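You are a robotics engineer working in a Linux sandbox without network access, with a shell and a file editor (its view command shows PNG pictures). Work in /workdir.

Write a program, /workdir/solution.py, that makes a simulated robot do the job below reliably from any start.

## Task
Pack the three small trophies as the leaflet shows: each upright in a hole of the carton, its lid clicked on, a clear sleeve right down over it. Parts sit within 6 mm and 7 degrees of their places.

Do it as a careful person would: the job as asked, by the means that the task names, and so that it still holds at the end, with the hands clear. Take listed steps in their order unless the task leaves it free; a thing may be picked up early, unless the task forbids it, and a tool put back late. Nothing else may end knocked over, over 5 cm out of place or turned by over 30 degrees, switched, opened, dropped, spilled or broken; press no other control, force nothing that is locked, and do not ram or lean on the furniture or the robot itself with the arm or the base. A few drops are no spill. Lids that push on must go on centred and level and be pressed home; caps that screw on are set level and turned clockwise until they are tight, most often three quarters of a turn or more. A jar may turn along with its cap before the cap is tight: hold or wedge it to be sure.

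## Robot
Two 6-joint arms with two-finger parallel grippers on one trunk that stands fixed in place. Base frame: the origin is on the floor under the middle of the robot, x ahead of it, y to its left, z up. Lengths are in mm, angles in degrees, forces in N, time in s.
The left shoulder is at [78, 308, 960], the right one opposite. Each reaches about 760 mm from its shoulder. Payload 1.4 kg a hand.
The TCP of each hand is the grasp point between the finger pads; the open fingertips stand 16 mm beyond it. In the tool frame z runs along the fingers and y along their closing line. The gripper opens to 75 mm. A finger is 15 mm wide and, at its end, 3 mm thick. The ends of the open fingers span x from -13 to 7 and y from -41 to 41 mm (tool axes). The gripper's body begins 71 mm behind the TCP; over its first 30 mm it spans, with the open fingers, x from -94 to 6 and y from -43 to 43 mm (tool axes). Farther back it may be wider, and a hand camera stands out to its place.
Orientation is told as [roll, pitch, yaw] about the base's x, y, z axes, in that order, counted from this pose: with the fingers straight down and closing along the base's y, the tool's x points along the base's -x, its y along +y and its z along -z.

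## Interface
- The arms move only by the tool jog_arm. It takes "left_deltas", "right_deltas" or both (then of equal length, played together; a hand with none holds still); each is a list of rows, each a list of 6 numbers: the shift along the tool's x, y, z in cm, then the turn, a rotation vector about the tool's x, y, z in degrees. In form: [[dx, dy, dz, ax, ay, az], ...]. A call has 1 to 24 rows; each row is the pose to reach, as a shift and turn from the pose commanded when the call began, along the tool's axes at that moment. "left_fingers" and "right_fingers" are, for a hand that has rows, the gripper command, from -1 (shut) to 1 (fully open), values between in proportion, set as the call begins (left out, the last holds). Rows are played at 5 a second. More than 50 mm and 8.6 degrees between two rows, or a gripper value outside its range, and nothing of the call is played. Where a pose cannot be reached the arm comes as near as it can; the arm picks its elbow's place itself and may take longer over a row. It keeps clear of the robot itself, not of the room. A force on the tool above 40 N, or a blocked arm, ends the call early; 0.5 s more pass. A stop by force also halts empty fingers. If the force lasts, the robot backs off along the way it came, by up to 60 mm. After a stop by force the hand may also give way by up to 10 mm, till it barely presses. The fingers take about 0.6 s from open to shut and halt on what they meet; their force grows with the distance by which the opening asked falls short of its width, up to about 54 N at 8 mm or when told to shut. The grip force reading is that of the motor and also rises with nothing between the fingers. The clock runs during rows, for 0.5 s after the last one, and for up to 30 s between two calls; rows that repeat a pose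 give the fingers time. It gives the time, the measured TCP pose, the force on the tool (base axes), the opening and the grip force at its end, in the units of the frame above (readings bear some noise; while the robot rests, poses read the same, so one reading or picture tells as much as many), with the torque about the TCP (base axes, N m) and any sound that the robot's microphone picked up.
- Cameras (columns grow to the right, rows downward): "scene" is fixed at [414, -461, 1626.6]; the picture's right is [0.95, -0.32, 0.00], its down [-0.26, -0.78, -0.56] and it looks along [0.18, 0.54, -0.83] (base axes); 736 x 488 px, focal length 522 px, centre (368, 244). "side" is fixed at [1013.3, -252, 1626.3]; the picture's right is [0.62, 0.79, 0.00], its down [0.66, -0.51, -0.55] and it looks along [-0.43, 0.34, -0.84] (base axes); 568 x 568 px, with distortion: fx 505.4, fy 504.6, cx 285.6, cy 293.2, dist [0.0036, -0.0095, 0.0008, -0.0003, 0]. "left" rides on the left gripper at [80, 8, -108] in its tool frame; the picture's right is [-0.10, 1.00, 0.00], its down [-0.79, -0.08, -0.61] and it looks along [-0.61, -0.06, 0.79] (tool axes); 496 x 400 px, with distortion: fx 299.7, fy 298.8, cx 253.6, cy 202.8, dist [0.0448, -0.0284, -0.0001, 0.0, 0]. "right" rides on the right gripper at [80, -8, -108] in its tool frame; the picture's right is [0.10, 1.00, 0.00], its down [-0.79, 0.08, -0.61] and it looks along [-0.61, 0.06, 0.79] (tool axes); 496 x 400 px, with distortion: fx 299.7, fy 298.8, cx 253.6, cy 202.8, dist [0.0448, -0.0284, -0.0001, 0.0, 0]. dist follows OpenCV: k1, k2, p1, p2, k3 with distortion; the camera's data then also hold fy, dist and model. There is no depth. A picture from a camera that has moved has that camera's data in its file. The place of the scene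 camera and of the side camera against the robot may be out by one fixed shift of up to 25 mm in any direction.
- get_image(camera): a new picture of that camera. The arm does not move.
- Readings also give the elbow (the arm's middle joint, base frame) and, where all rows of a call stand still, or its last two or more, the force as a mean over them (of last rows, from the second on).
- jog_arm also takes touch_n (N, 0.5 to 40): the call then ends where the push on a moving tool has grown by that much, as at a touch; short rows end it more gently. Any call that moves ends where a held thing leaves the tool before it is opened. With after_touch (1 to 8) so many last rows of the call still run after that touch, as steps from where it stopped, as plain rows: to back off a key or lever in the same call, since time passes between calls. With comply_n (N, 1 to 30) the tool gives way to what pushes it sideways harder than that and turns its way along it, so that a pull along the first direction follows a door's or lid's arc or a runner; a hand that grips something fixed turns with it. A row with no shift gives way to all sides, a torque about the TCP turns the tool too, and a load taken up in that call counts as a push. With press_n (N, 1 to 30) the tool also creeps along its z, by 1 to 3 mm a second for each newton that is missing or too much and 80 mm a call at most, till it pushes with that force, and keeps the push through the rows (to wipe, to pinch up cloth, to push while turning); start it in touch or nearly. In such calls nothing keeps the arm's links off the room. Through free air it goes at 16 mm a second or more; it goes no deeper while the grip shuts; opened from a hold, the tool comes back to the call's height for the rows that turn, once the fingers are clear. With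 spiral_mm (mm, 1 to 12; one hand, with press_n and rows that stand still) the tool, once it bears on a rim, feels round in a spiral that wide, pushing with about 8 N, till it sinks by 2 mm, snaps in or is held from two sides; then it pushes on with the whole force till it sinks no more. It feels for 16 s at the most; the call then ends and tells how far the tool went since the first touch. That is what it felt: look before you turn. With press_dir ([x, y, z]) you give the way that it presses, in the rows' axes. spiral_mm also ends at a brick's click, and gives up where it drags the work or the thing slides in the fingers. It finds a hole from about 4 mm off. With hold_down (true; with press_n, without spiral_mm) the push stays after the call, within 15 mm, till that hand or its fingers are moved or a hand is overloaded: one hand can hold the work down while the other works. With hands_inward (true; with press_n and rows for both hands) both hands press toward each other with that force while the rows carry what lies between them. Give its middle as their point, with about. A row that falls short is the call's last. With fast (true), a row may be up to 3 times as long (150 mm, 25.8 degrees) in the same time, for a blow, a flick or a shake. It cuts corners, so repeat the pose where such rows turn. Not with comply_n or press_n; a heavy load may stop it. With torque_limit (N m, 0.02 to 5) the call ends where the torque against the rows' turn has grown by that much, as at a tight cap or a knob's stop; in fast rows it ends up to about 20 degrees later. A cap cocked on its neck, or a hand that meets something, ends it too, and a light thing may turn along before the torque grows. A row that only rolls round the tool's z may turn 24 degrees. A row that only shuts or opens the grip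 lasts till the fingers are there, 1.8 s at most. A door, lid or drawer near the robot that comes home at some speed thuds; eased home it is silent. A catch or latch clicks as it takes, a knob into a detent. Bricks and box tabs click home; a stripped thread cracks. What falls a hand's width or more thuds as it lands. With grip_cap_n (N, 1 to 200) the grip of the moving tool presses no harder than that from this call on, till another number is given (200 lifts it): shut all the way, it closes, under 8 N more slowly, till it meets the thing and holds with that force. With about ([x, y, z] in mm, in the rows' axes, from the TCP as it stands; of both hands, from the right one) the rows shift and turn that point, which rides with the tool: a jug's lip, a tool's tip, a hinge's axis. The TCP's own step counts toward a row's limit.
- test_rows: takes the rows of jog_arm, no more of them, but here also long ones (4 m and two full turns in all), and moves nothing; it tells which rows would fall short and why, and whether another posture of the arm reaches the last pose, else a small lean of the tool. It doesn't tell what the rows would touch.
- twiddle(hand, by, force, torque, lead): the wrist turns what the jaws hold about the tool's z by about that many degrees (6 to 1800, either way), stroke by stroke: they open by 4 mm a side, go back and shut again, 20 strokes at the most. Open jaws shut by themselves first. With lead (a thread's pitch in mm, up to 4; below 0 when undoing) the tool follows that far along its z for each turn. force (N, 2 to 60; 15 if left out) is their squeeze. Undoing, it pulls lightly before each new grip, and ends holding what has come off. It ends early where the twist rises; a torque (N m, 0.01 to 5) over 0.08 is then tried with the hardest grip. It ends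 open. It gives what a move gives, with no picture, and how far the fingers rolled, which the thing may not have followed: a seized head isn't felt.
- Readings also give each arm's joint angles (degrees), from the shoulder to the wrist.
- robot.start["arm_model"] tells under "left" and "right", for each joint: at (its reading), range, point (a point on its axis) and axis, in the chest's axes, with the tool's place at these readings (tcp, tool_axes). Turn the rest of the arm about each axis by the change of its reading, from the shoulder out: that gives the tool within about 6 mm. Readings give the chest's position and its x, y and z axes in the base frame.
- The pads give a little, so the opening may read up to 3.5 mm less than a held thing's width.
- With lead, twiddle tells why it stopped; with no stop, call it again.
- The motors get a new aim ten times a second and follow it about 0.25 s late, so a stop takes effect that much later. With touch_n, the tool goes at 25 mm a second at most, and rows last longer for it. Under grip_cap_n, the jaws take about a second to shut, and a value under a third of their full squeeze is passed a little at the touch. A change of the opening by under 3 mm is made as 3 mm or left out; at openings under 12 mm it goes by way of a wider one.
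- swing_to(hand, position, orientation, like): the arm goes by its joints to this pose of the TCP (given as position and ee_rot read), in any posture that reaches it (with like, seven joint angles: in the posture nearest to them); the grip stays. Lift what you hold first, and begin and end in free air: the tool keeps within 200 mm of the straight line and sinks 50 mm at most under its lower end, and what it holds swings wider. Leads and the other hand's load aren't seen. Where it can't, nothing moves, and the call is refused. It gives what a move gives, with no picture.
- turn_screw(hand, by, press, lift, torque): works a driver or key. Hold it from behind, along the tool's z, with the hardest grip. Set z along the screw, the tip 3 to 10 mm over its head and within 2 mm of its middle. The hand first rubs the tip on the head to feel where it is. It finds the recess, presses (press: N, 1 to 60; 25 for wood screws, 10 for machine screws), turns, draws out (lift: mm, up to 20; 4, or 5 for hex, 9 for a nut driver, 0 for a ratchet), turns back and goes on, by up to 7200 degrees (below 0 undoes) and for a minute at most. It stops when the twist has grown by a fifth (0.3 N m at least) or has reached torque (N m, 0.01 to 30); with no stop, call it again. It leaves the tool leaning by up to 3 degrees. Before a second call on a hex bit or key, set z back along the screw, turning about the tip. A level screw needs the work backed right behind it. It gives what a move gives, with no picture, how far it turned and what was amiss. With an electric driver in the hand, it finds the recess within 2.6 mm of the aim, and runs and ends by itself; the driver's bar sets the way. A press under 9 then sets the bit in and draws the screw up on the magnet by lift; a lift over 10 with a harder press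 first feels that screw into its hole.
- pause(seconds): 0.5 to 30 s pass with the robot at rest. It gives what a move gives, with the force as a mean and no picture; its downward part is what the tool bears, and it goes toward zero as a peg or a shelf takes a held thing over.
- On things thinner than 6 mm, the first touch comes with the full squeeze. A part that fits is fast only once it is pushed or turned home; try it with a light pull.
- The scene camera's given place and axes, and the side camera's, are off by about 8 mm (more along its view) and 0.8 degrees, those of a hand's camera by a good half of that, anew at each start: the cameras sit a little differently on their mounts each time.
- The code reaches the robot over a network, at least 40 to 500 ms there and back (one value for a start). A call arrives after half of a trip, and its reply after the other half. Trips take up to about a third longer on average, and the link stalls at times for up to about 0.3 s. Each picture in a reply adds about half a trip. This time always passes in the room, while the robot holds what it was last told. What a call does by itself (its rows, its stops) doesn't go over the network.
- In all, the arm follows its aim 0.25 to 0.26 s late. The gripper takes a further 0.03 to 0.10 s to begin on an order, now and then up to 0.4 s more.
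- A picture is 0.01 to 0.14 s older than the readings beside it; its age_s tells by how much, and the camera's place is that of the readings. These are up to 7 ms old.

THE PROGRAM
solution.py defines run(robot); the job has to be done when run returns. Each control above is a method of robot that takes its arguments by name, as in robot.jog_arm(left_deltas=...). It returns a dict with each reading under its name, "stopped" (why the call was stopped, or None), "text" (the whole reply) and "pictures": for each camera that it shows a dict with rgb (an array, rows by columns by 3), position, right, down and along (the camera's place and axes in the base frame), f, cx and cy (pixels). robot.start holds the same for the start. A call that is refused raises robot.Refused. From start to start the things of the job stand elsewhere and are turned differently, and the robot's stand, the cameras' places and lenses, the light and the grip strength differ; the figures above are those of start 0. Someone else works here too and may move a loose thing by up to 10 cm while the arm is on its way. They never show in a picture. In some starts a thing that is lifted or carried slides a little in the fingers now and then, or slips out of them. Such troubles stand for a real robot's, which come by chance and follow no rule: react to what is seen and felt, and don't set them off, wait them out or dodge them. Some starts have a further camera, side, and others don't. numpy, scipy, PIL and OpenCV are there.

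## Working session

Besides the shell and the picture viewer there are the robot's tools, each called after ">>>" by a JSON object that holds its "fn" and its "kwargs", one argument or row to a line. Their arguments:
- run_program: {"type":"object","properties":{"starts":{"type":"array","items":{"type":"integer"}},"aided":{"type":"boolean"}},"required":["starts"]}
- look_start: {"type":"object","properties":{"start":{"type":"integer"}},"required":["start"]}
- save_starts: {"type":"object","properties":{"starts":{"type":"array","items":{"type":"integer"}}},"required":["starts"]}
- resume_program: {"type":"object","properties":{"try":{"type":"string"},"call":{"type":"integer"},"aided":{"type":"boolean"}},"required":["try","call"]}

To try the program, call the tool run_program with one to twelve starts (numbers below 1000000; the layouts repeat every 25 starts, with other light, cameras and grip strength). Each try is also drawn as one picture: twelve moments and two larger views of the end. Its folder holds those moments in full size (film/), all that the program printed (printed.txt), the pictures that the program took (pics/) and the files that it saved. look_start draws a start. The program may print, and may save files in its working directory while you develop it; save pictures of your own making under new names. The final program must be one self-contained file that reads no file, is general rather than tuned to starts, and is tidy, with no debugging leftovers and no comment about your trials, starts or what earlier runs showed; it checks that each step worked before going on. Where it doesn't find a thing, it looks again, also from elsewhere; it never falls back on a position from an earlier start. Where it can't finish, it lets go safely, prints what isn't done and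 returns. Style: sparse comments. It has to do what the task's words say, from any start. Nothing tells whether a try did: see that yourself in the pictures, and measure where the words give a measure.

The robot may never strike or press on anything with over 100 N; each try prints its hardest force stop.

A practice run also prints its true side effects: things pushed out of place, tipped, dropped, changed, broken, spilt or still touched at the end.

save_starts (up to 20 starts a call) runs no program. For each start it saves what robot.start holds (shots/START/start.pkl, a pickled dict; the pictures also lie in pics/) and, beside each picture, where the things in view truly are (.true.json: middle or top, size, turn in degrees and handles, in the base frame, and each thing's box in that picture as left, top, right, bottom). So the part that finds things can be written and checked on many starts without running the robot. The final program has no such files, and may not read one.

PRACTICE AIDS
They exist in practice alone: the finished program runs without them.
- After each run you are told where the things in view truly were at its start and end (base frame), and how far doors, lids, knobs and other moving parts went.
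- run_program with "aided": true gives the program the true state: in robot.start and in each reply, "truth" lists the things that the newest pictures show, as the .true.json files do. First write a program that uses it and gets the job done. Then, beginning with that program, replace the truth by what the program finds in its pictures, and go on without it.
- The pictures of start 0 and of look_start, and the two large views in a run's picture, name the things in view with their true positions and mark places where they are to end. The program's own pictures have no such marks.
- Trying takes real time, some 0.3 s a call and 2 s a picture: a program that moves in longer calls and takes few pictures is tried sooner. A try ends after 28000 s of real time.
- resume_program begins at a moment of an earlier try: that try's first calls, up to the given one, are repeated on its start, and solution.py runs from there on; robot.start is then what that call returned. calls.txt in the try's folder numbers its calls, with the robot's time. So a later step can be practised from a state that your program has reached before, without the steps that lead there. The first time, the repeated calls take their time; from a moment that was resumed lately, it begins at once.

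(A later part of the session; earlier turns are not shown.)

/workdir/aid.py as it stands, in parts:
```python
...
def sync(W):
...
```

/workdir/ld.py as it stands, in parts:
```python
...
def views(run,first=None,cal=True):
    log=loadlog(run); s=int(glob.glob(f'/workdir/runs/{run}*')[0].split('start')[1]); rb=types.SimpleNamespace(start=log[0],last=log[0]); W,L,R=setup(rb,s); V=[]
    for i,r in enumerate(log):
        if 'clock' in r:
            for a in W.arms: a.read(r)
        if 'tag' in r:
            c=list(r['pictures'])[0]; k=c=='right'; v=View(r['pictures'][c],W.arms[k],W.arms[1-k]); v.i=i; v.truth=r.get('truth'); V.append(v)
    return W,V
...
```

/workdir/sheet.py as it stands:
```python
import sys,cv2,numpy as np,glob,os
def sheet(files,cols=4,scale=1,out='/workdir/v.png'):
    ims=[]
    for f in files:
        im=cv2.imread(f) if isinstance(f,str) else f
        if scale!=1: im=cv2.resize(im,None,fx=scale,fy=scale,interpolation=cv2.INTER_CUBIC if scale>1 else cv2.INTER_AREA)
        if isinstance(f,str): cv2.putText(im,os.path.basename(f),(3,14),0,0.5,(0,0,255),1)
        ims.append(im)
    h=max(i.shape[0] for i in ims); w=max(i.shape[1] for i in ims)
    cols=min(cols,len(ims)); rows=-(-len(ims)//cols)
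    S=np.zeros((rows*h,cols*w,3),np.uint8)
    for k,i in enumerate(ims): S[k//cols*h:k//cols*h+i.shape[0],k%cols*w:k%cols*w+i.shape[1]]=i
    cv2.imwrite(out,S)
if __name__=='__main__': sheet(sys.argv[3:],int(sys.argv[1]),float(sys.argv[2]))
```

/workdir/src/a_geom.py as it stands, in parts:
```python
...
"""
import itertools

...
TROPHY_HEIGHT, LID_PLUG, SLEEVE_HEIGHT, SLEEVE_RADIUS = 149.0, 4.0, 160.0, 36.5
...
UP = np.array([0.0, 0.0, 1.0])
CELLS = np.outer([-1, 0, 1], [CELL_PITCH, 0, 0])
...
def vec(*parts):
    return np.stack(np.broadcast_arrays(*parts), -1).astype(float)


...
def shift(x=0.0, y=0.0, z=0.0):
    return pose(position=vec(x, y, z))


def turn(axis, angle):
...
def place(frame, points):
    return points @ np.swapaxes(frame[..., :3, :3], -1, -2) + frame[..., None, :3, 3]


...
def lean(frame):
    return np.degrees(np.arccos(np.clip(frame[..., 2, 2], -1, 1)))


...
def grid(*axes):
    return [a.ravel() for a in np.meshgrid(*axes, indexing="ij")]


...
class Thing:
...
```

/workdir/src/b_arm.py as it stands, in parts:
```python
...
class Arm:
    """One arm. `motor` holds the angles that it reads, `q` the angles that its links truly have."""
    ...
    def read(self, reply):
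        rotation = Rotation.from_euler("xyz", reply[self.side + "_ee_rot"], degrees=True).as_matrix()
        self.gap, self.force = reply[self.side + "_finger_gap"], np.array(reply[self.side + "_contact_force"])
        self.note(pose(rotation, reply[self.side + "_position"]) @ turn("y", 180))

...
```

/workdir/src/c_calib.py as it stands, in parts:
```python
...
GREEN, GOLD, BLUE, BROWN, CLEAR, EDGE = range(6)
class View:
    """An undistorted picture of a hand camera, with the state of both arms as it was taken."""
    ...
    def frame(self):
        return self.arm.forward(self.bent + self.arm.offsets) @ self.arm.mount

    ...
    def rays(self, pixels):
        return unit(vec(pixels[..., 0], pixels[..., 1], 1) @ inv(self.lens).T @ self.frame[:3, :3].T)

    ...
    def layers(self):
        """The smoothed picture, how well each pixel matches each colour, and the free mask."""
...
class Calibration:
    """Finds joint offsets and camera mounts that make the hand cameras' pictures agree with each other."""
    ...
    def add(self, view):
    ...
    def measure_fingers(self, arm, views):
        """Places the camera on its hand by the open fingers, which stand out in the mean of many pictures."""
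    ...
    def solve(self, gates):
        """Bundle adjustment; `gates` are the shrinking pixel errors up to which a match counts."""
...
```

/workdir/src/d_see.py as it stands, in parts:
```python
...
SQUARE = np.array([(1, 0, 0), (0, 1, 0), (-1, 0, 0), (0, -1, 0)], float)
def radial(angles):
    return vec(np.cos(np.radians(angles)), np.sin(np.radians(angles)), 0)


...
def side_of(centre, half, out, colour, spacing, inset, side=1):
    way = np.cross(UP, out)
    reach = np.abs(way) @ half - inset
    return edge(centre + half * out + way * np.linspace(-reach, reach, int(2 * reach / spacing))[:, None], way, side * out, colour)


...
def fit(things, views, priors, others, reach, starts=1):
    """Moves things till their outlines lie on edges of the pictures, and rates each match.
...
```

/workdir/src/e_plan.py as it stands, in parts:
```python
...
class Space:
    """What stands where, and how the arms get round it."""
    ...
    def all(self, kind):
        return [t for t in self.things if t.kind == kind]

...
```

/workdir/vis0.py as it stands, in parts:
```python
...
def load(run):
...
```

>>> {"fn": "run_program", "kwargs": {
  "starts": [2,64,22,17,35,0,8,34],
  "aided": true
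}}

```text
start 2: the program ran to its end; ended at 93 s after 48 calls; force stops 0; side effects: none; picture: runs/018_start2/film.png
truly, at the start (base frame, mm): three-cell carton middle [447.0, 318.0, 768.0], turned -50.0 degrees; small trophy middle [187.0, 608.0, 778.0], turned -148.0 degrees; clear sleeve middle [594.0, 62.0, 833.0], turned -46.0 degrees; small trophy middle [241.0, 548.0, 778.0], turned 49.0 degrees; clear sleeve middle [668.0, 132.0, 833.0], turned -46.0 degrees; small trophy middle [292.0, 484.0, 778.0], turned -131.0 degrees; clear sleeve middle [742.0, 203.0, 833.0], turned -46.0 degrees; small lid middle [539.0, 136.0, 772.0], turned -46.0 degrees; small lid middle [604.0, 199.0, 772.0], turned -46.0 degrees; small lid middle [669.0, 261.0, 772.0], turned -46.0 degrees; small crate middle [240.0, 547.0, 779.0], turned -50.0 degrees; sleeve tray middle [640.0, 161.0, 755.0], turned -46.0 degrees
truly, at the end (base frame, mm): three-cell carton middle [447.0, 318.0, 768.0], turned -50.0 degrees; small trophy middle [187.0, 608.0, 778.0], turned -148.0 degrees; clear sleeve middle [594.0, 62.0, 833.0], turned -46.0 degrees; small trophy middle [241.0, 548.0, 778.0], turned 49.0 degrees; clear sleeve middle [668.0, 132.0, 833.0], turned -46.0 degrees; small trophy middle [292.0, 484.0, 778.0], turned -131.0 degrees; clear sleeve middle [742.0, 203.0, 833.0], turned -46.0 degrees; small lid middle [539.0, 136.0, 772.0], turned -46.0 degrees; small lid middle [604.0, 199.0, 772.0], turned -46.0 degrees; small lid middle [669.0, 261.0, 772.0], turned -46.0 degrees; small crate middle [240.0, 547.0, 779.0], turned -50.0 degrees

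start 64: the program ran to its end; ended at 87 s after 48 calls; force stops 0; side effects: none; picture: runs/018_start64/film.png
truly, at the start (base frame, mm): three-cell carton middle [503.0, 278.0, 763.0], turned -51.0 degrees; small trophy middle [275.0, 577.0, 773.0], turned -150.0 degrees; clear sleeve middle [643.0, 28.0, 828.0], turned -53.0 degrees; small trophy middle [328.0, 516.0, 773.0], turned 48.0 degrees; clear sleeve middle [724.0, 89.0, 828.0], turned -53.0 degrees; small trophy middle [377.0, 451.0, 773.0], turned -132.0 degrees; clear sleeve middle [806.0, 150.0, 828.0], turned -53.0 degrees; small lid middle [597.0, 109.0, 767.0], turned -53.0 degrees; small lid middle [669.0, 163.0, 767.0], turned -53.0 degrees; small lid middle [741.0, 216.0, 767.0], turned -53.0 degrees; small crate middle [327.0, 515.0, 774.0], turned -51.0 degrees
truly, at the end (base frame, mm): three-cell carton middle [503.0, 278.0, 763.0], turned -51.0 degrees; small trophy middle [275.0, 577.0, 773.0], turned -150.0 degrees; clear sleeve middle [643.0, 28.0, 828.0], turned -53.0 degrees; small trophy middle [328.0, 516.0, 773.0], turned 48.0 degrees; clear sleeve middle [724.0, 89.0, 828.0], turned -53.0 degrees; small trophy middle [377.0, 451.0, 773.0], turned -132.0 degrees; clear sleeve middle [806.0, 150.0, 828.0], turned -53.0 degrees; small lid middle [597.0, 109.0, 767.0], turned -53.0 degrees; small lid middle [669.0, 163.0, 767.0], turned -53.0 degrees; small lid middle [741.0, 216.0, 767.0], turned -53.0 degrees; small crate middle [327.0, 515.0, 774.0], turned -51.0 degrees

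start 22: the program ran to its end; ended at 100 s after 48 calls; force stops 0; side effects: none; picture: runs/018_start22/film.png
truly, at the start (base frame, mm): three-cell carton middle [572.0, 10.0, 764.0], turned -87.0 degrees; small trophy middle [607.0, 385.0, 774.0], turned 173.0 degrees; clear sleeve middle [586.0, -266.0, 829.0], turned -86.0 degrees; small trophy middle [612.0, 304.0, 774.0], turned 11.0 degrees; clear sleeve middle [688.0, -259.0, 829.0], turned -86.0 degrees; small trophy middle [612.0, 223.0, 774.0], turned -169.0 degrees; clear sleeve middle [790.0, -252.0, 829.0], turned -86.0 degrees; small lid middle [592.0, -173.0, 768.0], turned -86.0 degrees; small lid middle [682.0, -167.0, 768.0], turned -86.0 degrees; small lid middle [772.0, -161.0, 768.0], turned -86.0 degrees; champion plate middle [508.0, 546.0, 780.0], turned -87.0 degrees; slotted block middle [508.0, 546.0, 760.0], turned -87.0 degrees; small crate middle [611.0, 304.0, 775.0], turned -88.0 degrees; two-handled cup middle [608.0, 542.0, 781.0], turned -87.0 degrees; knobbed lid middle [526.0, 667.0, 764.0], turned -87.0 degrees
truly, at the end (base frame, mm): three-cell carton middle [572.0, 10.0, 764.0], turned -87.0 degrees; small trophy middle [607.0, 385.0, 774.0], turned 173.0 degrees; clear sleeve middle [586.0, -266.0, 829.0], turned -86.0 degrees; small trophy middle [612.0, 304.0, 774.0], turned 11.0 degrees; clear sleeve middle [688.0, -259.0, 829.0], turned -86.0 degrees; small trophy middle [612.0, 223.0, 774.0], turned -169.0 degrees; clear sleeve middle [790.0, -252.0, 829.0], turned -86.0 degrees; small lid middle [592.0, -173.0, 768.0], turned -86.0 degrees; small lid middle [682.0, -167.0, 768.0], turned -86.0 degrees; small lid middle [772.0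, -161.0, 768.0], turned -86.0 degrees; champion plate middle [508.0, 546.0, 780.0], turned -87.0 degrees; small crate middle [611.0, 304.0, 775.0], turned -88.0 degrees; slotted block middle [508.0, 546.0, 760.0], turned -87.0 degrees; two-handled cup middle [608.0, 542.0, 781.0], turned -87.0 degrees

start 17: the program ran to its end; ended at 86 s after 48 calls; force stops 0; side effects: none; picture: runs/018_start17/film.png
truly, at the start (base frame, mm): three-cell carton middle [368.0, 8.0, 750.0], turned -91.0 degrees; small trophy middle [427.0, 393.0, 760.0], turned 161.0 degrees; clear sleeve middle [323.0, -279.0, 815.0], turned -93.0 degrees; small trophy middle [416.0, 313.0, 760.0], turned -1.0 degrees; clear sleeve middle [425.0, -284.0, 815.0], turned -93.0 degrees; small trophy middle [399.0, 233.0, 760.0], turned 179.0 degrees; clear sleeve middle [527.0, -289.0, 815.0], turned -93.0 degrees; small lid middle [340.0, -188.0, 754.0], turned -93.0 degrees; small lid middle [429.0, -192.0, 754.0], turned -93.0 degrees; small lid middle [519.0, -197.0, 754.0], turned -93.0 degrees; folded yellow t-shirt middle [367.0, -480.0, 783.0], turned -96.0 degrees; folded yellow t-shirt middle [375.0, -476.0, 762.0], turned -95.0 degrees; folded yellow t-shirt middle [366.0, -483.0, 741.0], turned -97.0 degrees; sleeve tray middle [427.0, -244.0, 737.0], turned -93.0 degrees; small crate middle [415.0, 313.0, 761.0], turned -100.0 degrees
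truly, at the end (base frame, mm): three-cell carton middle [368.0, 8.0, 750.0], turned -91.0 degrees; small trophy middle [427.0, 393.0, 760.0], turned 161.0 degrees; clear sleeve middle [323.0, -279.0, 815.0], turned -93.0 degrees; small trophy middle [416.0, 313.0, 760.0], turned -1.0 degrees; clear sleeve middle [425.0, -284.0, 815.0], turned -93.0 degrees; small trophy middle [399.0, 233.0, 760.0], turned 179.0 degrees; clear sleeve middle [527.0, -289.0, 815.0], turned -93.0 degrees; small lid middle [340.0, -188.0, 754.0], turned -93.0 degrees; small lid middle [429.0, -192.0, 754.0], turned -93.0 degrees; small lid middle [519.0, -197.0, 754.0], turned -93.0 degrees; folded yellow t-shirt middle [367.0, -480.0, 783.0], turned -96.0 degrees; small crate middle [415.0, 313.0, 761.0], turned -100.0 degrees; folded yellow t-shirt middle [375.0, -476.0, 762.0], turned -95.0 degrees; folded yellow t-shirt middle [366.0, -483.0, 741.0], turned -97.0 degrees; champion plate middle [360.0, 557.0, 766.0], turned -96.0 degrees; sleeve tray middle [427.0, -244.0, 737.0], turned -93.0 degrees

start 35: the program ran to its end; ended at 101 s after 48 calls; force stops 0; side effects: none; picture: runs/018_start35/film.png
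truly, at the start (base frame, mm): three-cell carton middle [565.0, -85.0, 766.0], turned -117.0 degrees; small trophy middle [614.0, 289.0, 776.0], turned 166.0 degrees; clear sleeve middle [509.0, -374.0, 831.0], turned -46.0 degrees; small trophy middle [609.0, 209.0, 776.0], turned 3.0 degrees; clear sleeve middle [618.0, -388.0, 831.0], turned -100.0 degrees; small trophy middle [598.0, 128.0, 776.0], turned -177.0 degrees; clear sleeve middle [718.0, -406.0, 831.0], turned -100.0 degrees; small lid middle [545.0, -282.0, 770.0], turned -100.0 degrees; small lid middle [634.0, -298.0, 770.0], turned -100.0 degrees; small lid middle [723.0, -313.0, 770.0], turned -100.0 degrees; champion plate middle [575.0, 449.0, 782.0], turned -96.0 degrees; slotted block middle [575.0, 449.0, 761.0], turned -96.0 degrees; small crate middle [607.0, 208.0, 777.0], turned -96.0 degrees; two-handled cup middle [674.0, 429.0, 783.0], turned -96.0 degrees; knobbed lid middle [613.0, 566.0, 766.0], turned -96.0 degrees; sleeve tray middle [625.0, -349.0, 753.0], turned -100.0 degrees
truly, at the end (base frame, mm): three-cell carton middle [565.0, -85.0, 766.0], turned -117.0 degrees; small trophy middle [614.0, 289.0, 776.0], turned 166.0 degrees; clear sleeve middle [509.0, -374.0, 831.0], turned -46.0 degrees; small trophy middle [609.0, 209.0, 776.0], turned 3.0 degrees; clear sleeve middle [618.0, -388.0, 831.0], turned -100.0 degrees; small trophy middle [598.0, 128.0, 776.0], turned -177.0 degrees; clear sleeve middle [718.0, -406.0, 831.0], turned -100.0 degrees; small lid middle [545.0, -282.0, 770.0], turned -100.0 degrees; small lid middle [634.0, -298.0, 770.0], turned -100.0 degrees; small lid middle [723.0, -313.0, 770.0], turned -100.0 degrees; champion plate middle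 [575.0, 449.0, 782.0], turned -96.0 degrees; slotted block middle [575.0, 449.0, 761.0], turned -96.0 degrees; sleeve tray middle [625.0, -349.0, 753.0], turned -100.0 degrees; folded yellow t-shirt middle [584.0, -588.0, 799.0], turned -96.0 degrees; small crate middle [607.0, 208.0, 777.0], turned -96.0 degrees

start 0: the program ran to its end; ended at 100 s after 48 calls; force stops 0; side effects: none; picture: runs/018_start0/film.png
truly, at the start (base frame, mm): three-cell carton middle [548.0, 45.0, 763.0], turned -86.0 degrees; small trophy middle [554.0, 432.0, 773.0], turned 173.0 degrees; clear sleeve middle [528.0, -245.0, 828.0], turned -83.0 degrees; small trophy middle [559.0, 351.0, 773.0], turned 10.0 degrees; clear sleeve middle [630.0, -234.0, 828.0], turned -83.0 degrees; small trophy middle [559.0, 270.0, 773.0], turned -170.0 degrees; clear sleeve middle [731.0, -222.0, 828.0], turned -83.0 degrees; small lid middle [530.0, -153.0, 767.0], turned -83.0 degrees; small lid middle [619.0, -142.0, 767.0], turned -83.0 degrees; small lid middle [709.0, -132.0, 767.0], turned -83.0 degrees; champion plate middle [472.0, 575.0, 779.0], turned -85.0 degrees; slotted block middle [472.0, 575.0, 759.0], turned -85.0 degrees; small crate middle [558.0, 351.0, 774.0], turned -88.0 degrees; two-handled cup middle [573.0, 573.0, 780.0], turned -85.0 degrees; sleeve tray middle [625.0, -194.0, 750.0], turned -83.0 degrees; knobbed lid middle [487.0, 696.0, 763.0], turned -85.0 degrees
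truly, at the end (base frame, mm): three-cell carton middle [548.0, 45.0, 763.0], turned -86.0 degrees; small trophy middle [554.0, 432.0, 773.0], turned 173.0 degrees; clear sleeve middle [528.0, -245.0, 828.0], turned -83.0 degrees; small trophy middle [559.0, 351.0, 773.0], turned 10.0 degrees; clear sleeve middle [630.0, -234.0, 828.0], turned -83.0 degrees; small trophy middle [559.0, 270.0, 773.0], turned -170.0 degrees; clear sleeve middle [731.0, -222.0, 828.0], turned -83.0 degrees; small lid middle [530.0, -153.0, 767.0], turned -83.0 degrees; small lid middle [619.0, -142.0, 767.0], turned -83.0 degrees; small lid middle [709.0, -132.0, 767.0], turned -83.0 degrees; small crate middle [558.0, 351.0, 774.0], turned -88.0 degrees; champion plate middle [472.0, 575.0, 779.0], turned -85.0 degrees; slotted block middle [472.0, 575.0, 759.0], turned -85.0 degrees; two-handled cup middle [573.0, 573.0, 780.0], turned -85.0 degrees

start 8: the program ran to its end; ended at 81 s after 48 calls; force stops 0; side effects: none; picture: runs/018_start8/film.png
truly, at the start (base frame, mm): three-cell carton middle [550.0, -56.0, 768.0], turned -90.0 degrees; small trophy middle [594.0, 325.0, 778.0], turned 165.0 degrees; clear sleeve middle [538.0, -333.0, 833.0], turned -90.0 degrees; small trophy middle [587.0, 245.0, 778.0], turned 2.0 degrees; clear sleeve middle [640.0, -333.0, 833.0], turned -90.0 degrees; small trophy middle [575.0, 164.0, 778.0], turned -178.0 degrees; clear sleeve middle [742.0, -333.0, 833.0], turned -90.0 degrees; small lid middle [550.0, -241.0, 772.0], turned -90.0 degrees; small lid middle [640.0, -241.0, 772.0], turned -90.0 degrees; small lid middle [730.0, -241.0, 772.0], turned -90.0 degrees; champion plate middle [483.0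, 483.0, 784.0], turned -90.0 degrees; slotted block middle [483.0, 483.0, 764.0], turned -90.0 degrees; two-handled cup middle [583.0, 474.0, 785.0], turned -90.0 degrees; knobbed lid middle [508.0, 603.0, 768.0], turned -90.0 degrees; small crate middle [586.0, 245.0, 779.0], turned -96.0 degrees; sleeve tray middle [640.0, -293.0, 755.0], turned -90.0 degrees
truly, at the end (base frame, mm): three-cell carton middle [550.0, -56.0, 768.0], turned -90.0 degrees; small trophy middle [594.0, 325.0, 778.0], turned 165.0 degrees; clear sleeve middle [538.0, -333.0, 833.0], turned -90.0 degrees; small trophy middle [587.0, 245.0, 778.0], turned 2.0 degrees; clear sleeve middle [640.0, -333.0, 833.0], turned -90.0 degrees; small trophy middle [575.0, 164.0, 778.0], turned -178.0 degrees; clear sleeve middle [742.0, -333.0, 833.0], turned -90.0 degrees; small lid middle [550.0, -241.0, 772.0], turned -90.0 degrees; small lid middle [640.0, -241.0, 772.0], turned -90.0 degrees; small lid middle [730.0, -241.0, 772.0], turned -90.0 degrees; champion plate middle [483.0, 483.0, 784.0], turned -90.0 degrees; slotted block middle [483.0, 483.0, 764.0], turned -90.0 degrees; two-handled cup middle [583.0, 474.0, 785.0], turned -90.0 degrees; small crate middle [586.0, 245.0, 779.0], turned -96.0 degrees; folded yellow t-shirt middle [601.0, -547.0, 801.0], turned -90.0 degrees

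start 34: the program ran to its end; ended at 99 s after 49 calls; force stops 0; side effects: none; picture: runs/018_start34/film.png
truly, at the start (base frame, mm): three-cell carton middle [449.0, 336.0, 766.0], turned -71.0 degrees; small trophy middle [188.0, 627.0, 776.0], turned -150.0 degrees; clear sleeve middle [585.0, 61.0, 831.0], turned -45.0 degrees; small trophy middle [241.0, 565.0, 776.0], turned 47.0 degrees; clear sleeve middle [657.0, 133.0, 831.0], turned -45.0 degrees; small trophy middle [290.0, 500.0, 776.0], turned -133.0 degrees; clear sleeve middle [729.0, 205.0, 831.0], turned -45.0 degrees; small lid middle [528.0, 134.0, 770.0], turned -45.0 degrees; small lid middle [592.0, 198.0, 770.0], turned -45.0 degrees; small lid middle [655.0, 262.0, 770.0], turned -45.0 degrees; small crate middle [240.0, 564.0, 777.0], turned -51.0 degrees; sleeve tray middle [628.0, 161.0, 753.0], turned -45.0 degrees
truly, at the end (base frame, mm): three-cell carton middle [449.0, 336.0, 766.0], turned -71.0 degrees; small trophy middle [188.0, 627.0, 776.0], turned -150.0 degrees; clear sleeve middle [585.0, 61.0, 831.0], turned -45.0 degrees; small trophy middle [241.0, 565.0, 776.0], turned 47.0 degrees; clear sleeve middle [657.0, 133.0, 831.0], turned -45.0 degrees; small trophy middle [290.0, 500.0, 776.0], turned -133.0 degrees; clear sleeve middle [729.0, 205.0, 831.0], turned -45.0 degrees; small lid middle [528.0, 134.0, 770.0], turned -45.0 degrees; small lid middle [592.0, 198.0, 770.0], turned -45.0 degrees; small lid middle [655.0, 262.0, 770.0], turned -45.0 degrees; small crate middle [240.0, 564.0, 777.0], turned -51.0 degrees
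```

```bash
cd /workdir && for s in 2 64 22 17 35 0 8 34; do grep -h '^(np' runs/018_start$s/log.txt | sed 's/array//g;s/np.float64//g;s/  */ /g;s/\(\.[0-9][0-9]\)[0-9]*/\1/g;s/[(),]//g'; done; python3 sheet.py 6 0.66 $(ls runs/018_start64/pics/*.png | grep -v 000_)
```

```text
0.17 944.07 [[-0.28 0.89 0.07 -2.72 -0.67 2.58] [ 1.11 -1.64 -5.04 0.04 -0.24 -0.66] [ 0.25 0.85 0.01 -2.61 0.61 -0.91] [ 0.42 0.34 -0.04 -0.2  -0.23 0.37]] 2
0.19 1410.83 [[-0.16 1.07 -0.32 -2.53 -0.64 2.5 ] [ 0.93 -1.26 -5.97 0.09 -0.19 -0.72] [-0.05 1.  0.13 -2.91 0.44 -1.18] [ 0.8  1.04 -1.77 -0.17 -0.38 0.45]]
0.18 1070.23 [[ 0.37 0.71 -0.68 -0.44 2.01 1.86] [-0.56 -0.83 7.58 0.28 0.13 -0.28] [ 0.02 0.3  -0.09 -1.92 -0.84 -0.85] [-1.33 -0.41 2.95 0.3  -0.15 0.2 ]] 2
0.19 1527.99 [[ 0.24 0.61 -0.7  -0.28 2.03 1.79] [-0.73 -0.72 7.03 0.22 0.18 -0.33] [ 0.11 0.76 -0.8  -1.72 -0.91 -1.01] [-1.1  0.03 1.99 0.36 -0.24 0.25]]
0.26 789.01 [[-1.46 0.49 -0.06 5.66 -1.9  3.92] [ 1.07 0.97 3.52 0.08 -0.01 -0.41] [ 0.89 -0.05 -0.07 2.42 -0.7  -1.53] [-1.78 0.74 1.95 -0.16 -0.13 0.2 ]] 2
0.25 1145.51 [[-1.18 0.74 -0.11 5.47 -1.7  4.1 ] [ 1.19 1.34 3.14 0.2  -0.07 -0.42] [ 0.62 0.55 -0.26 2.12 -0.65 -1.68] [-1.6  1.17 1.  -0.11 -0.18 0.28]]
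0.15 1061.79 [[ 0.04 1.05 -0.22 0.4  -1.44 0.38] [-3.27 0.29 9.36 -0.25 0.12 0.05] [-0.58 1.08 -0.62 1.78 -0.03 -1.54] [-1.42 -5.16 3.72 0.15 -0.01 0.16]] 2
0.19 1136.82 [[-0.12 1.14 -0.3  0.41 -1.41 0.39] [-3.25 0.33 9.32 -0.24 0.11 0.05] [-0.66 1.09 -0.33 1.25 -0.37 -2.06] [-0.56 -4.57 2.91 0.33 -0.36 0.27]]
0.21 892.93 [[ 0.8  0.77 -0.51 1.07 -1.15 1.46] [ 0.29 -3.5  5.4  0.3  0.02 -0.55] [-0.84 0.43 -0.02 2.76 -0.12 1.02] [ 1.33 1.02 -0.13 -0.09 -0.21 0.29]] 2
0.26 1236.78 [[ 0.11 0.76 -0.7  1.48 -1.49 1.07] [-0.56 -3.73 5.47 0.19 0.4  -0.58] [-0.61 0.62 -0.15 2.52 -0.05 1.02] [ 1.15 1.7  -0.87 0.13 -0.12 0.33]]
0.17 933.19 [[-1.08 0.89 0.32 3.01 -0.05 0.45] [-4.73 -0.56 -6.4  -0.17 -0.06 -0.58] [ 1.08 0.73 0.05 -0.41 -0.92 -1.95] [ 1.99 -1.11 4.35 -0.56 -0.31 0.53]] 2
0.24 1709.79 [[-1.44 1.33 0.06 2.79 -0.43 0. ] [-5.39 -0.18 -7.08 -0.08 0.21 -0.63] [ 1.13 1.22 -0.65 -0.19 -0.75 -1.85] [ 1.76 -0.73 3.65 -0.48 -0.19 0.54]]
0.23 1044.56 [[-1.09 0.32 -0.79 0.71 2.09 -3.18] [ 2.17 -5.22 -7.02 0.7  -0.37 -0. ] [ 1.05 1.1  -1.61 -3.53 -2.35 -3.97] [ 3.92 1.03 -5.69 -0.04 -0.59 0.14]] 2
0.26 1453.75 [[-1.07 0.52 -0.32 0.42 1.62 -3.82] [ 0.95 -5.37 -7.75 0.52 0.1  -0.15] [ 1.29 0.67 -0.83 -3.55 -1.96 -3.59] [ 3.21 0.25 -5.14 -0.34 -0.32 0.09]]
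0.22 854.98 [[-0.06 0.49 0.18 2.11 1.51 -3.68] [ 0.46 -3.69 -5.7  0.04 -0.2  0.01] [ 0.76 0.01 0.34 1.96 1.26 -0.21] [ 0.72 -0.16 -6.72 0.03 -0.32 0.05]] 2
0.23 1285.20 [[-0.  0.78 -0.53 2.55 1.47 -3.84] [ 0.37 -3.34 -6.85 0.03 -0.19 -0.06] [ 0.57 0.73 -1.05 2.89 1.1  -0.46] [ 1.13 -0.17 -6.99 -0.01 -0.48 0.08]]
```

View /workdir/v.png

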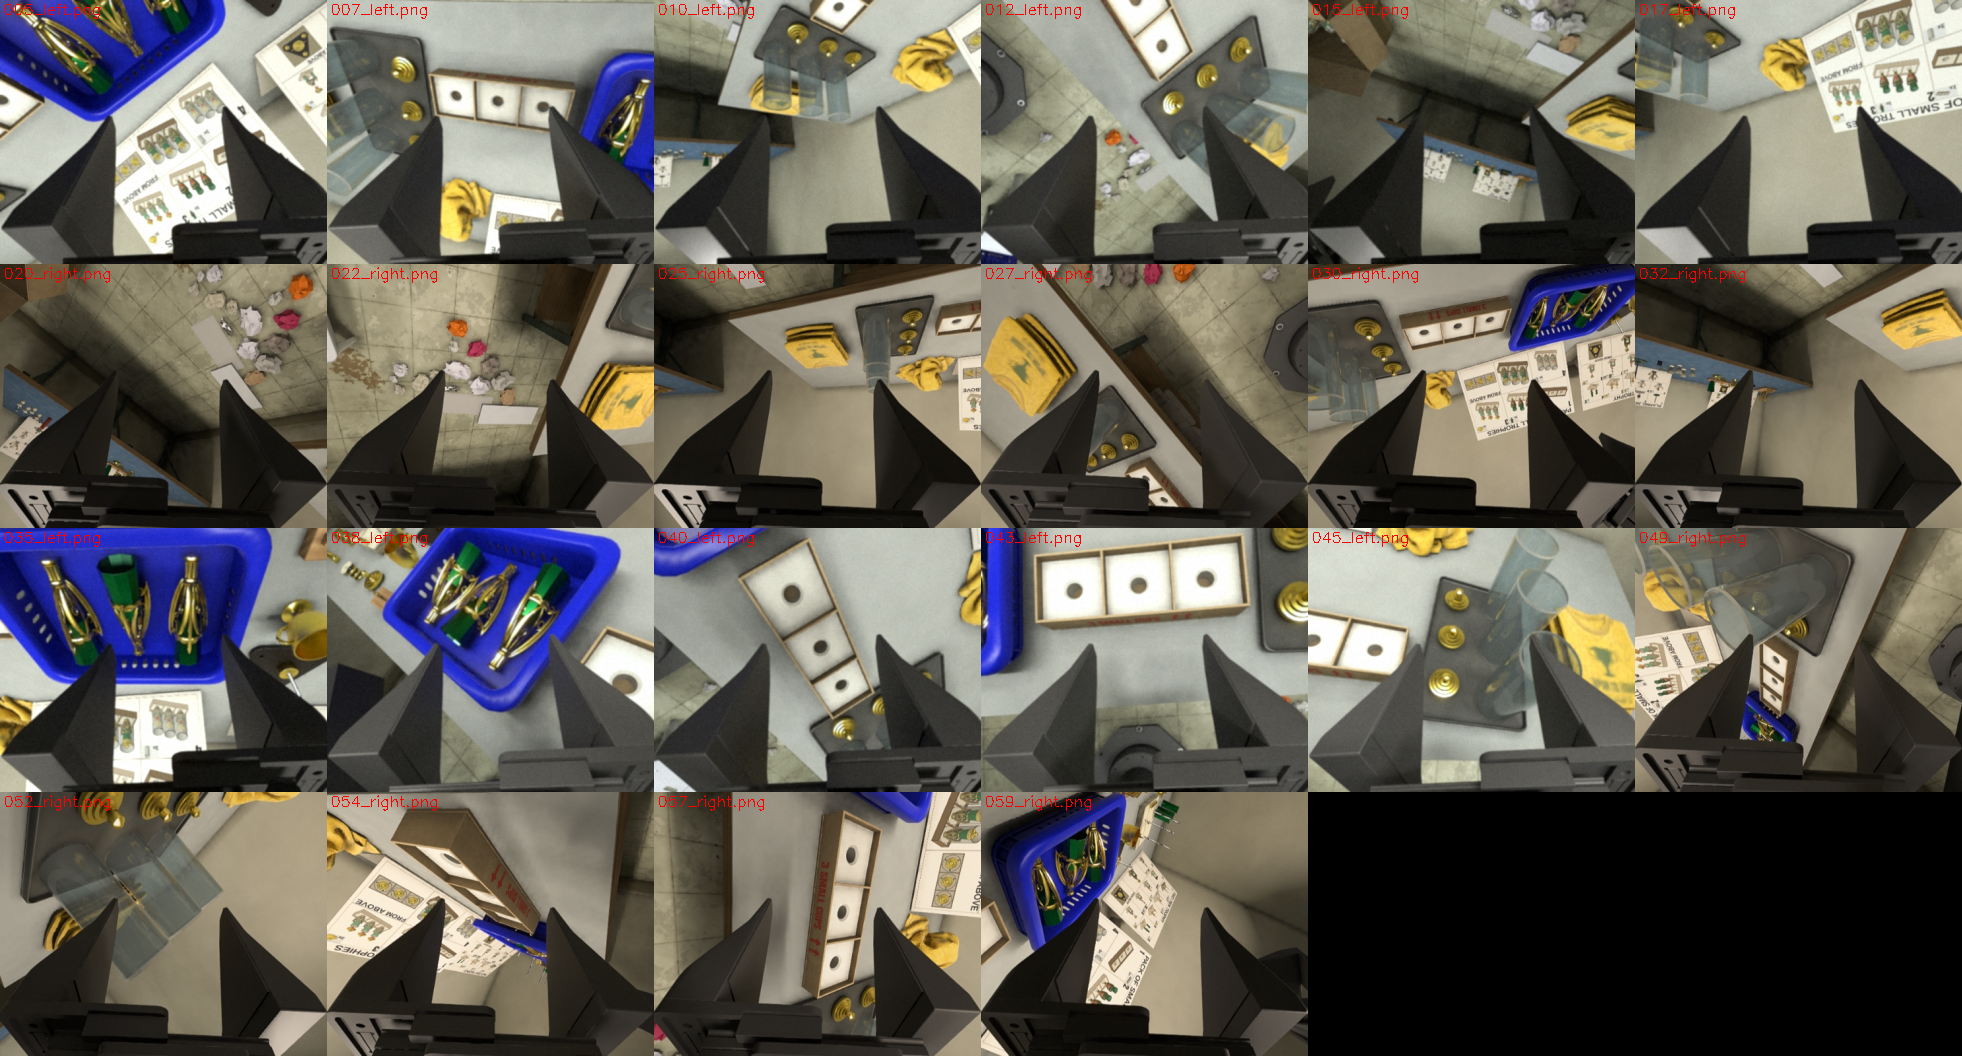

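```bash
cd /workdir && cat >> src/d_see.py <<'EOF'
def probes(kind):
    """Groups of points at which a colour speaks for a thing (positive weight) or against it."""
    round_ = radial(np.arange(0, 360, 20))
    if kind == "crate":
        rim = np.vstack([side_of(52 * UP, vec(138, 103, 0), out, BLUE, 30, 20)[:, :3] for out in SQUARE])
        return [(rim, BLUE, 1), (rim * [1.2, 1.26, 1], BLUE, -1)]
    if kind == "carton":
        walls = np.vstack([vec(*grid(np.linspace(-110, 110, 8), [-40.5, 40.5]), 34), vec(*grid(np.linspace(-121.5, 121.5, 4), [-25, 0, 25]), 34)])
        floors = (CELLS[:, None] + 24 * round_[::3] + 34 * UP).reshape(-1, 3)
        return [(walls, BROWN, 1), (floors, BROWN, -1)]
    if kind == "trophy":
        return [(vec(0, 0, [114, 128, 142]), GREEN, 0.6), (vec(0, 0, [20, 50, 175]), GREEN, -0.6),
                (vec(0, 0, [5, 20, 35, 50]), GOLD, 0.6), (vec(0, 0, [-20, 128, 142]), GOLD, -0.6)]
    if kind == "lid":
        return [(r * round_ + 9 * UP, colour, weight) for colour in (GOLD, EDGE) for r, weight in ((15, 0.5), (36, -0.5))]
    return [(r * round_ + z * UP, EDGE, weight) for z in (2, SLEEVE_HEIGHT - 2) for r, weight in ((24, -0.4), (33.5, 0.8), (43, -0.4))]


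def search(kind, views, stances, count):
    """The likeliest frames of a thing on the table, given the heights and turns that it may rest in."""
    corner, cell, size = np.array([60.0, -700.0, 0.0]), 3.0, (300, 500)
    rows, columns = np.indices(views[0].rgb.shape[:2])
    weights = [(v.layers()[2] * np.maximum(-v.rays(vec(columns, rows)[::4, ::4])[..., 2], 0).repeat(4, 0).repeat(4, 1)[:len(rows), :len(rows.T)] ** 3).astype(np.float32)
               for v in views]

    @functools.cache
    def plan(colour, height):
        total = 0
        for view, weight in zip(views, weights):
            warp = view.lens @ (inv(view.frame) @ shift(*corner + height * UP))[:3, [0, 1, 3]] * [cell, cell, 1]
            layer = cv2.merge([cv2.blur(view.colour(colour), (3, 3)) * weight, weight])
            total += cv2.warpPerspective(layer, warp, size, flags=cv2.INTER_LINEAR | cv2.WARP_INVERSE_MAP) * (view.frame[2, 3] > height + 30)
        return total[..., 0] / (total[..., 1] + 0.1)

    best, which = np.zeros(size[::-1], np.float32), np.zeros(size[::-1], int)
    for i, stance in enumerate(stances):
        score = 0
        for points, colour, weight in probes(kind):
            for x, y, z in np.round(place(stance, points) / [cell, cell, 5]).astype(int):
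                score += np.float32(weight / len(points)) * np.roll(plan(colour, 5 * z), (-y, -x), (0, 1))
        which[score > best] = i
        best = np.maximum(best, score)
    peaks = np.argwhere((best == ndimage.maximum_filter(best, 15)) & (best > 0.1))
    return [(shift(corner[0] + cell * x, corner[1] + cell * y) @ stances[which[y, x]], best[y, x]) for y, x in sorted(peaks, key=lambda p: -best[p[0], p[1]])[:count]]


def resting(thing, slide, rise=1.5, tilt=1.0):
    """The prior of a thing that may have slid about on what it rests on."""
    return thing.frame, shift(*thing.middle if lean(thing.frame) > 20 else thing.frame[:3, 3]), [slide, slide, rise, tilt, tilt, slide]


def locate(thing, views, prior, others, reach=10):
    fit([thing], views, [prior], others, reach, 30)
    fit([thing], views, [prior], others, 4)
    return thing.match


EOF
sed -i 's/^import itertools/import functools\nimport itertools/' src/a_geom.py
cat >> ld.py <<'EOF'
import os
def survey(run):
    log=loadlog(run); rb=types.SimpleNamespace(start=log[0],last=log[0]); A=[Arm(rb,'left'),Arm(rb,'right')]; V=[]
    for i,r in enumerate(log):
        if 'clock' in r:
            for a in A: a.read(r)
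        if 'tag' in r:
            c=list(r['pictures'])[0]; k=c=='right'; v=View(r['pictures'][c],A[k],A[1-k]); v.i=i; V.append(v)
    f=f'/tmp/cal_{run}.pkl'
    if not os.path.exists(f):
        C=Calibration(A)
        for a in A: C.measure_fingers(a,[v for v in V[:12] if v.arm is a])
        for v in V[:22]: C.add(v)
        C.solve([60,30,12,6,3,2,1.5,1.5]); pickle.dump([(a.offsets,a.mount_error) for a in A],open(f,'wb'))
    for a,(o,m) in zip(A,pickle.load(open(f,'rb'))): a.offsets,a.mount_error=o,m
    W=Space(A); W.rb=rb; W.d=np.zeros(3); return W,V
R18=[f'018_start{s}/' for s in (2,64,22,17,35,0,8,34)]
def loadlog(run): return pickle.load(open(glob.glob(f'/workdir/runs/{run}'+('' if 'start' in run else '*')+'/log.pkl')[0],'rb'))
R18=[r[:-1] for r in R18]
EOF
cat > t2.py <<'EOF'
exec(open('ld.py').read())
for run in R18:
    W,V=survey(run); sync(W); T=W.things; t0=time.time(); out=[]
    z,y=grid(np.arange(700,790,10),np.arange(-180,0,4))
    f,sc=search('crate',V[:12],shift(z=z)@turn('z',y),1)[0]; cr=Thing('crate',f); locate(cr,V[:12],resting(cr,10,10,.3),[],16); locate(cr,V,resting(cr,10,10,.3),[],10)
    z,y=grid(cr.frame[2,3]+np.array([-5,5]),np.arange(-180,0,2))
    f2,sc2=search('carton',V,shift(z=z)@turn('z',y),1)[0]; ca=Thing('carton',f2); locate(ca,V[12:],resting(ca,5,8,1),[cr])
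    d=ca.frame[:3,3]-W.carton.frame[:3,3]; tz=ca.frame[2,3]
    print(run,'crate',f[:3,3]-d-W.crate.frame[:3,3],cr.frame[:3,3]-d-W.crate.frame[:3,3],np.r_[sc,cr.match],'carton',d,np.r_[sc2,ca.match,lean(ca.frame)],round(time.time()-t0,1)); out=[cr,ca]
    for kind,st,n in (('trophy',shift(z=tz+27)@turn('z',np.arange(0,360,5))@turn('y',85.5)@turn('z',180)@shift(z=-128),5),('lid',shift(z=[tz+4]),6),('sleeve',shift(z=[tz+4]),6)):
        L=[]
        for f,sc in search(kind,V,st,n):
            t=Thing(kind,f); locate(t,V[12:],resting(t,4,3,2 if kind=='trophy' else .5),[cr,ca],8)
            u=min(W.all(kind),key=lambda u:norm(u.middle+d-t.middle)); e=t.middle-u.middle-d
            L.append(f'{sc:.2f} {t.match:.2f} {t.seen} '+(str(e.round(1)) if norm(e)<20 else 'X'))
            if norm(e)<20: out.append(t)
        print('  ',kind,' | '.join(L),round(time.time()-t0,1))
    pickle.dump([(t.kind,t.frame) for t in out],open(f'/tmp/th_{run}.pkl','wb'))
EOF
python3 t2.py | sed 's/  */ /g'
```

```text
018_start2 crate [14.54 -5.6 6.68] [-0.31 -0.57 9.81] [0.4 0.91] carton [ 6.46 -2.4 -15.68] [0.82 0.56 1.27] 3.0
 trophy 0.89 0.18 271 X | 0.86 0.31 300 [-0.9 0.1 5.7] | 0.84 0.21 241 X | 0.56 0.10 360 X | 0.55 0.13 365 X 3.9
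 lid 0.69 0.51 297 [ 0.4 -1. 1.9] | 0.68 0.67 234 [ 0.3 -1.1 3. ] | 0.63 0.47 363 [-1.2 -2.1 1.5] | 0.40 0.32 37 X | 0.39 0.17 97 X | 0.36 0.35 45 X 4.5
 sleeve 0.24 0.00 0 X | 0.24 0.38 358 [ 0.5 -0.8 -0.3] | 0.23 0.47 336 [-0.6 -2. 2.7] | 0.22 0.38 305 [-1. -1.8 -2.2] | 0.22 0.00 0 X | 0.21 0.17 194 X 4.9
018_start64 crate [ -3.49 -13.85 14.75] [-2.73 -2.83 7.68] [0.56 0.86] carton [ 0.49 4.85 -8.75] [0.81 0.55 0.69] 3.1
 trophy 0.85 0.27 255 X | 0.78 0.21 327 X | 0.71 0.19 276 X | 0.53 0.14 358 X | 0.52 0.14 357 X 4.0
 lid 0.61 0.45 249 [0.7 0.6 3.2] | 0.60 0.45 296 [ 2. -1. 2.4] | 0.54 0.34 267 [-3.8 1.2 1.7] | 0.38 0.27 149 X | 0.31 0.14 125 X | 0.31 0.16 83 X 4.6
 sleeve 0.24 0.00 0 X | 0.22 0.00 0 X | 0.22 0.00 0 X | 0.21 0.35 346 [ 1.5 0.1 -0.2] | 0.20 0.00 0 X | 0.18 0.14 309 X 5.0
018_start22 crate [-15.11 -7. 11.8 ] [-5.85 -3.66 3.57] [0.82 0.89] carton [-19.89 5. -6.8 ] [0.63 0.5 0.54] 3.1
 trophy 0.73 0.22 388 X | 0.70 0.19 349 [15.4 6.1 2.8] | 0.67 0.19 306 [16.7 -3.2 5.4] | 0.56 0.11 241 X | 0.54 0.12 402 X 3.9
 lid 0.60 0.32 302 [4.3 3.2 3.3] | 0.59 0.32 338 [ 1.9 -0.8 3.8] | 0.47 0.36 490 [ 1.6 -2.1 0.7] | 0.47 0.34 54 X | 0.37 0.00 0 X | 0.37 0.00 0 X 4.5
 sleeve 0.24 0.39 416 [ 3.1 1.2 -0.2] | 0.24 0.12 17 X | 0.22 0.40 488 [ 6.2 -0.5 2.5] | 0.22 0.05 9 X | 0.22 0.09 80 X | 0.22 0.13 67 X 4.9
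018_start17 crate [ 6.75 -11.12 8.88] [ 0.49 -0.13 2.46] [0.89 0.9 ] carton [-7.75 -2.88 -9.88] [0.78 0.53 1.03] 3.0
 trophy 0.95 0.38 360 [0.1 0.6 2.2] | 0.88 0.33 378 [ 2.8 -3. -0.1] | 0.88 0.32 280 [5.2 3.5 1.6] | 0.57 0.23 89 X | 0.57 0.12 159 X 3.8
 lid 0.60 0.58 188 [-0.5 -1.7 4.8] | 0.60 0.50 251 [ 0.1 -2. 2. ] | 0.55 0.18 48 X | 0.53 0.42 180 [-2.2 1.3 3.9] | 0.47 0.11 68 X | 0.44 0.09 73 X 4.3
 sleeve 0.25 0.16 155 X | 0.24 0.42 363 [-0.2 -1.2 8.7] | 0.23 0.25 125 [-0.5 -0.9 1.4] | 0.22 0.04 106 X | 0.21 0.15 189 X | 0.20 0.19 156 X 4.8
018_start35 crate [-10.22 0.43 11.88] [ 3.09 -1.64 2.72] [0.87 0.92] carton [-11.78 -5.43 -8.88] [0.75 0.56 1.24] 3.1
 trophy 0.72 0.19 347 X | 0.71 0.21 418 X | 0.68 0.23 335 [19.5 2.3 -1.2] | 0.53 0.13 514 X | 0.53 0.14 431 X 4.0
 lid 0.65 0.45 259 [-1.4 1.3 3.6] | 0.61 0.41 311 [-1. -0.2 2.6] | 0.48 0.31 379 [-2.6 -1.6 -0.1] | 0.46 0.24 44 X | 0.46 0.31 89 X | 0.34 0.04 85 X 4.6
 sleeve 0.27 0.40 442 [-2.5 0.5 1.8] | 0.26 0.07 42 X | 0.24 0.46 401 [-1.7 -0.1 3.8] | 0.21 0.10 205 X | 0.21 0.12 49 X | 0.19 0.09 43 X 5.0
018_start0 crate [-14.38 5.74 9.64] [-7.64 0.3 3.83] [0.84 0.91] carton [-12.62 11.26 -13.64] [0.76 0.57 1.1 ] 3.0
 trophy 0.78 0.20 387 X | 0.76 0.19 468 [ 8.3 -1. 4.7] | 0.74 0.26 291 [18.2 3.9 1.9] | 0.55 0.07 113 X | 0.54 0.30 45 X 3.8
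 lid 0.64 0.54 259 [4.7 0.5 4.1] | 0.62 0.47 392 [5.8 1.7 1. ] | 0.44 0.38 356 [ 3.9 4. -0.8] | 0.43 0.19 112 X | 0.37 0.29 97 X | 0.36 0.17 179 X 4.5
 sleeve 0.23 0.13 121 X | 0.23 0.00 0 X | 0.23 0.00 0 X | 0.22 0.35 418 [8.7 3.1 1.1] | 0.22 0.00 0 X | 0.22 0.17 453 X 4.8
018_start8 crate [-18.66 -2.31 10.62] [-10.22 0.6 3.29] [0.84 0.86] carton [ 5.66 17.31 -9.62] [0.66 0.45 0.16] 3.1
 trophy 0.80 0.19 314 X | 0.74 0.24 375 [ 1. 2.3 -0.2] | 0.73 0.21 285 [ 9.5 2.6 -1. ] | 0.56 0.14 407 X | 0.56 0.15 401 X 3.9
 lid 0.68 0.60 369 [ 6.9 -1.6 3.1] | 0.61 0.54 396 [7.6 1.7 2.5] | 0.52 0.47 351 [7.3 5.1 1.2] | 0.46 0.00 0 X | 0.45 0.00 0 X | 0.44 0.15 182 X 4.5
 sleeve 0.25 0.35 444 [9.3 1.5 1.8] | 0.24 0.39 436 [ 9.6 -2. 4.9] | 0.22 0.05 104 X | 0.21 0.00 0 X | 0.21 0.00 0 X | 0.20 0.02 12 X 4.9
018_start34 crate [ 19.22 17.32 -11.11] [-0.5 0.34 8.45] [0.41 0.8 ] carton [-13.22 5.68 -5.89] [0.66 0.55 0.96] 3.0
 trophy 0.93 0.20 252 X | 0.91 0.18 221 [ 9.1 14.6 0.5] | 0.87 0.23 245 X | 0.54 0.12 203 X | 0.54 0.19 244 X 3.8
 lid 0.61 0.37 310 [ 3.2 -0.3 0.3] | 0.60 0.59 344 [ 2.7 -1.9 2.6] | 0.59 0.48 323 [ 2.4 -1.3 3.2] | 0.42 0.54 22 X | 0.41 0.23 137 X | 0.35 0.41 32 X 4.4
 sleeve 0.25 0.30 405 [ 2.2 -2. -0.6] | 0.22 0.33 344 [ 5.1 -2.4 -1.2] | 0.19 0.18 288 X | 0.19 0.00 0 X | 0.18 0.04 7 X | 0.18 0.32 415 [ 3.2 -1.5 -1.4] 4.8
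```

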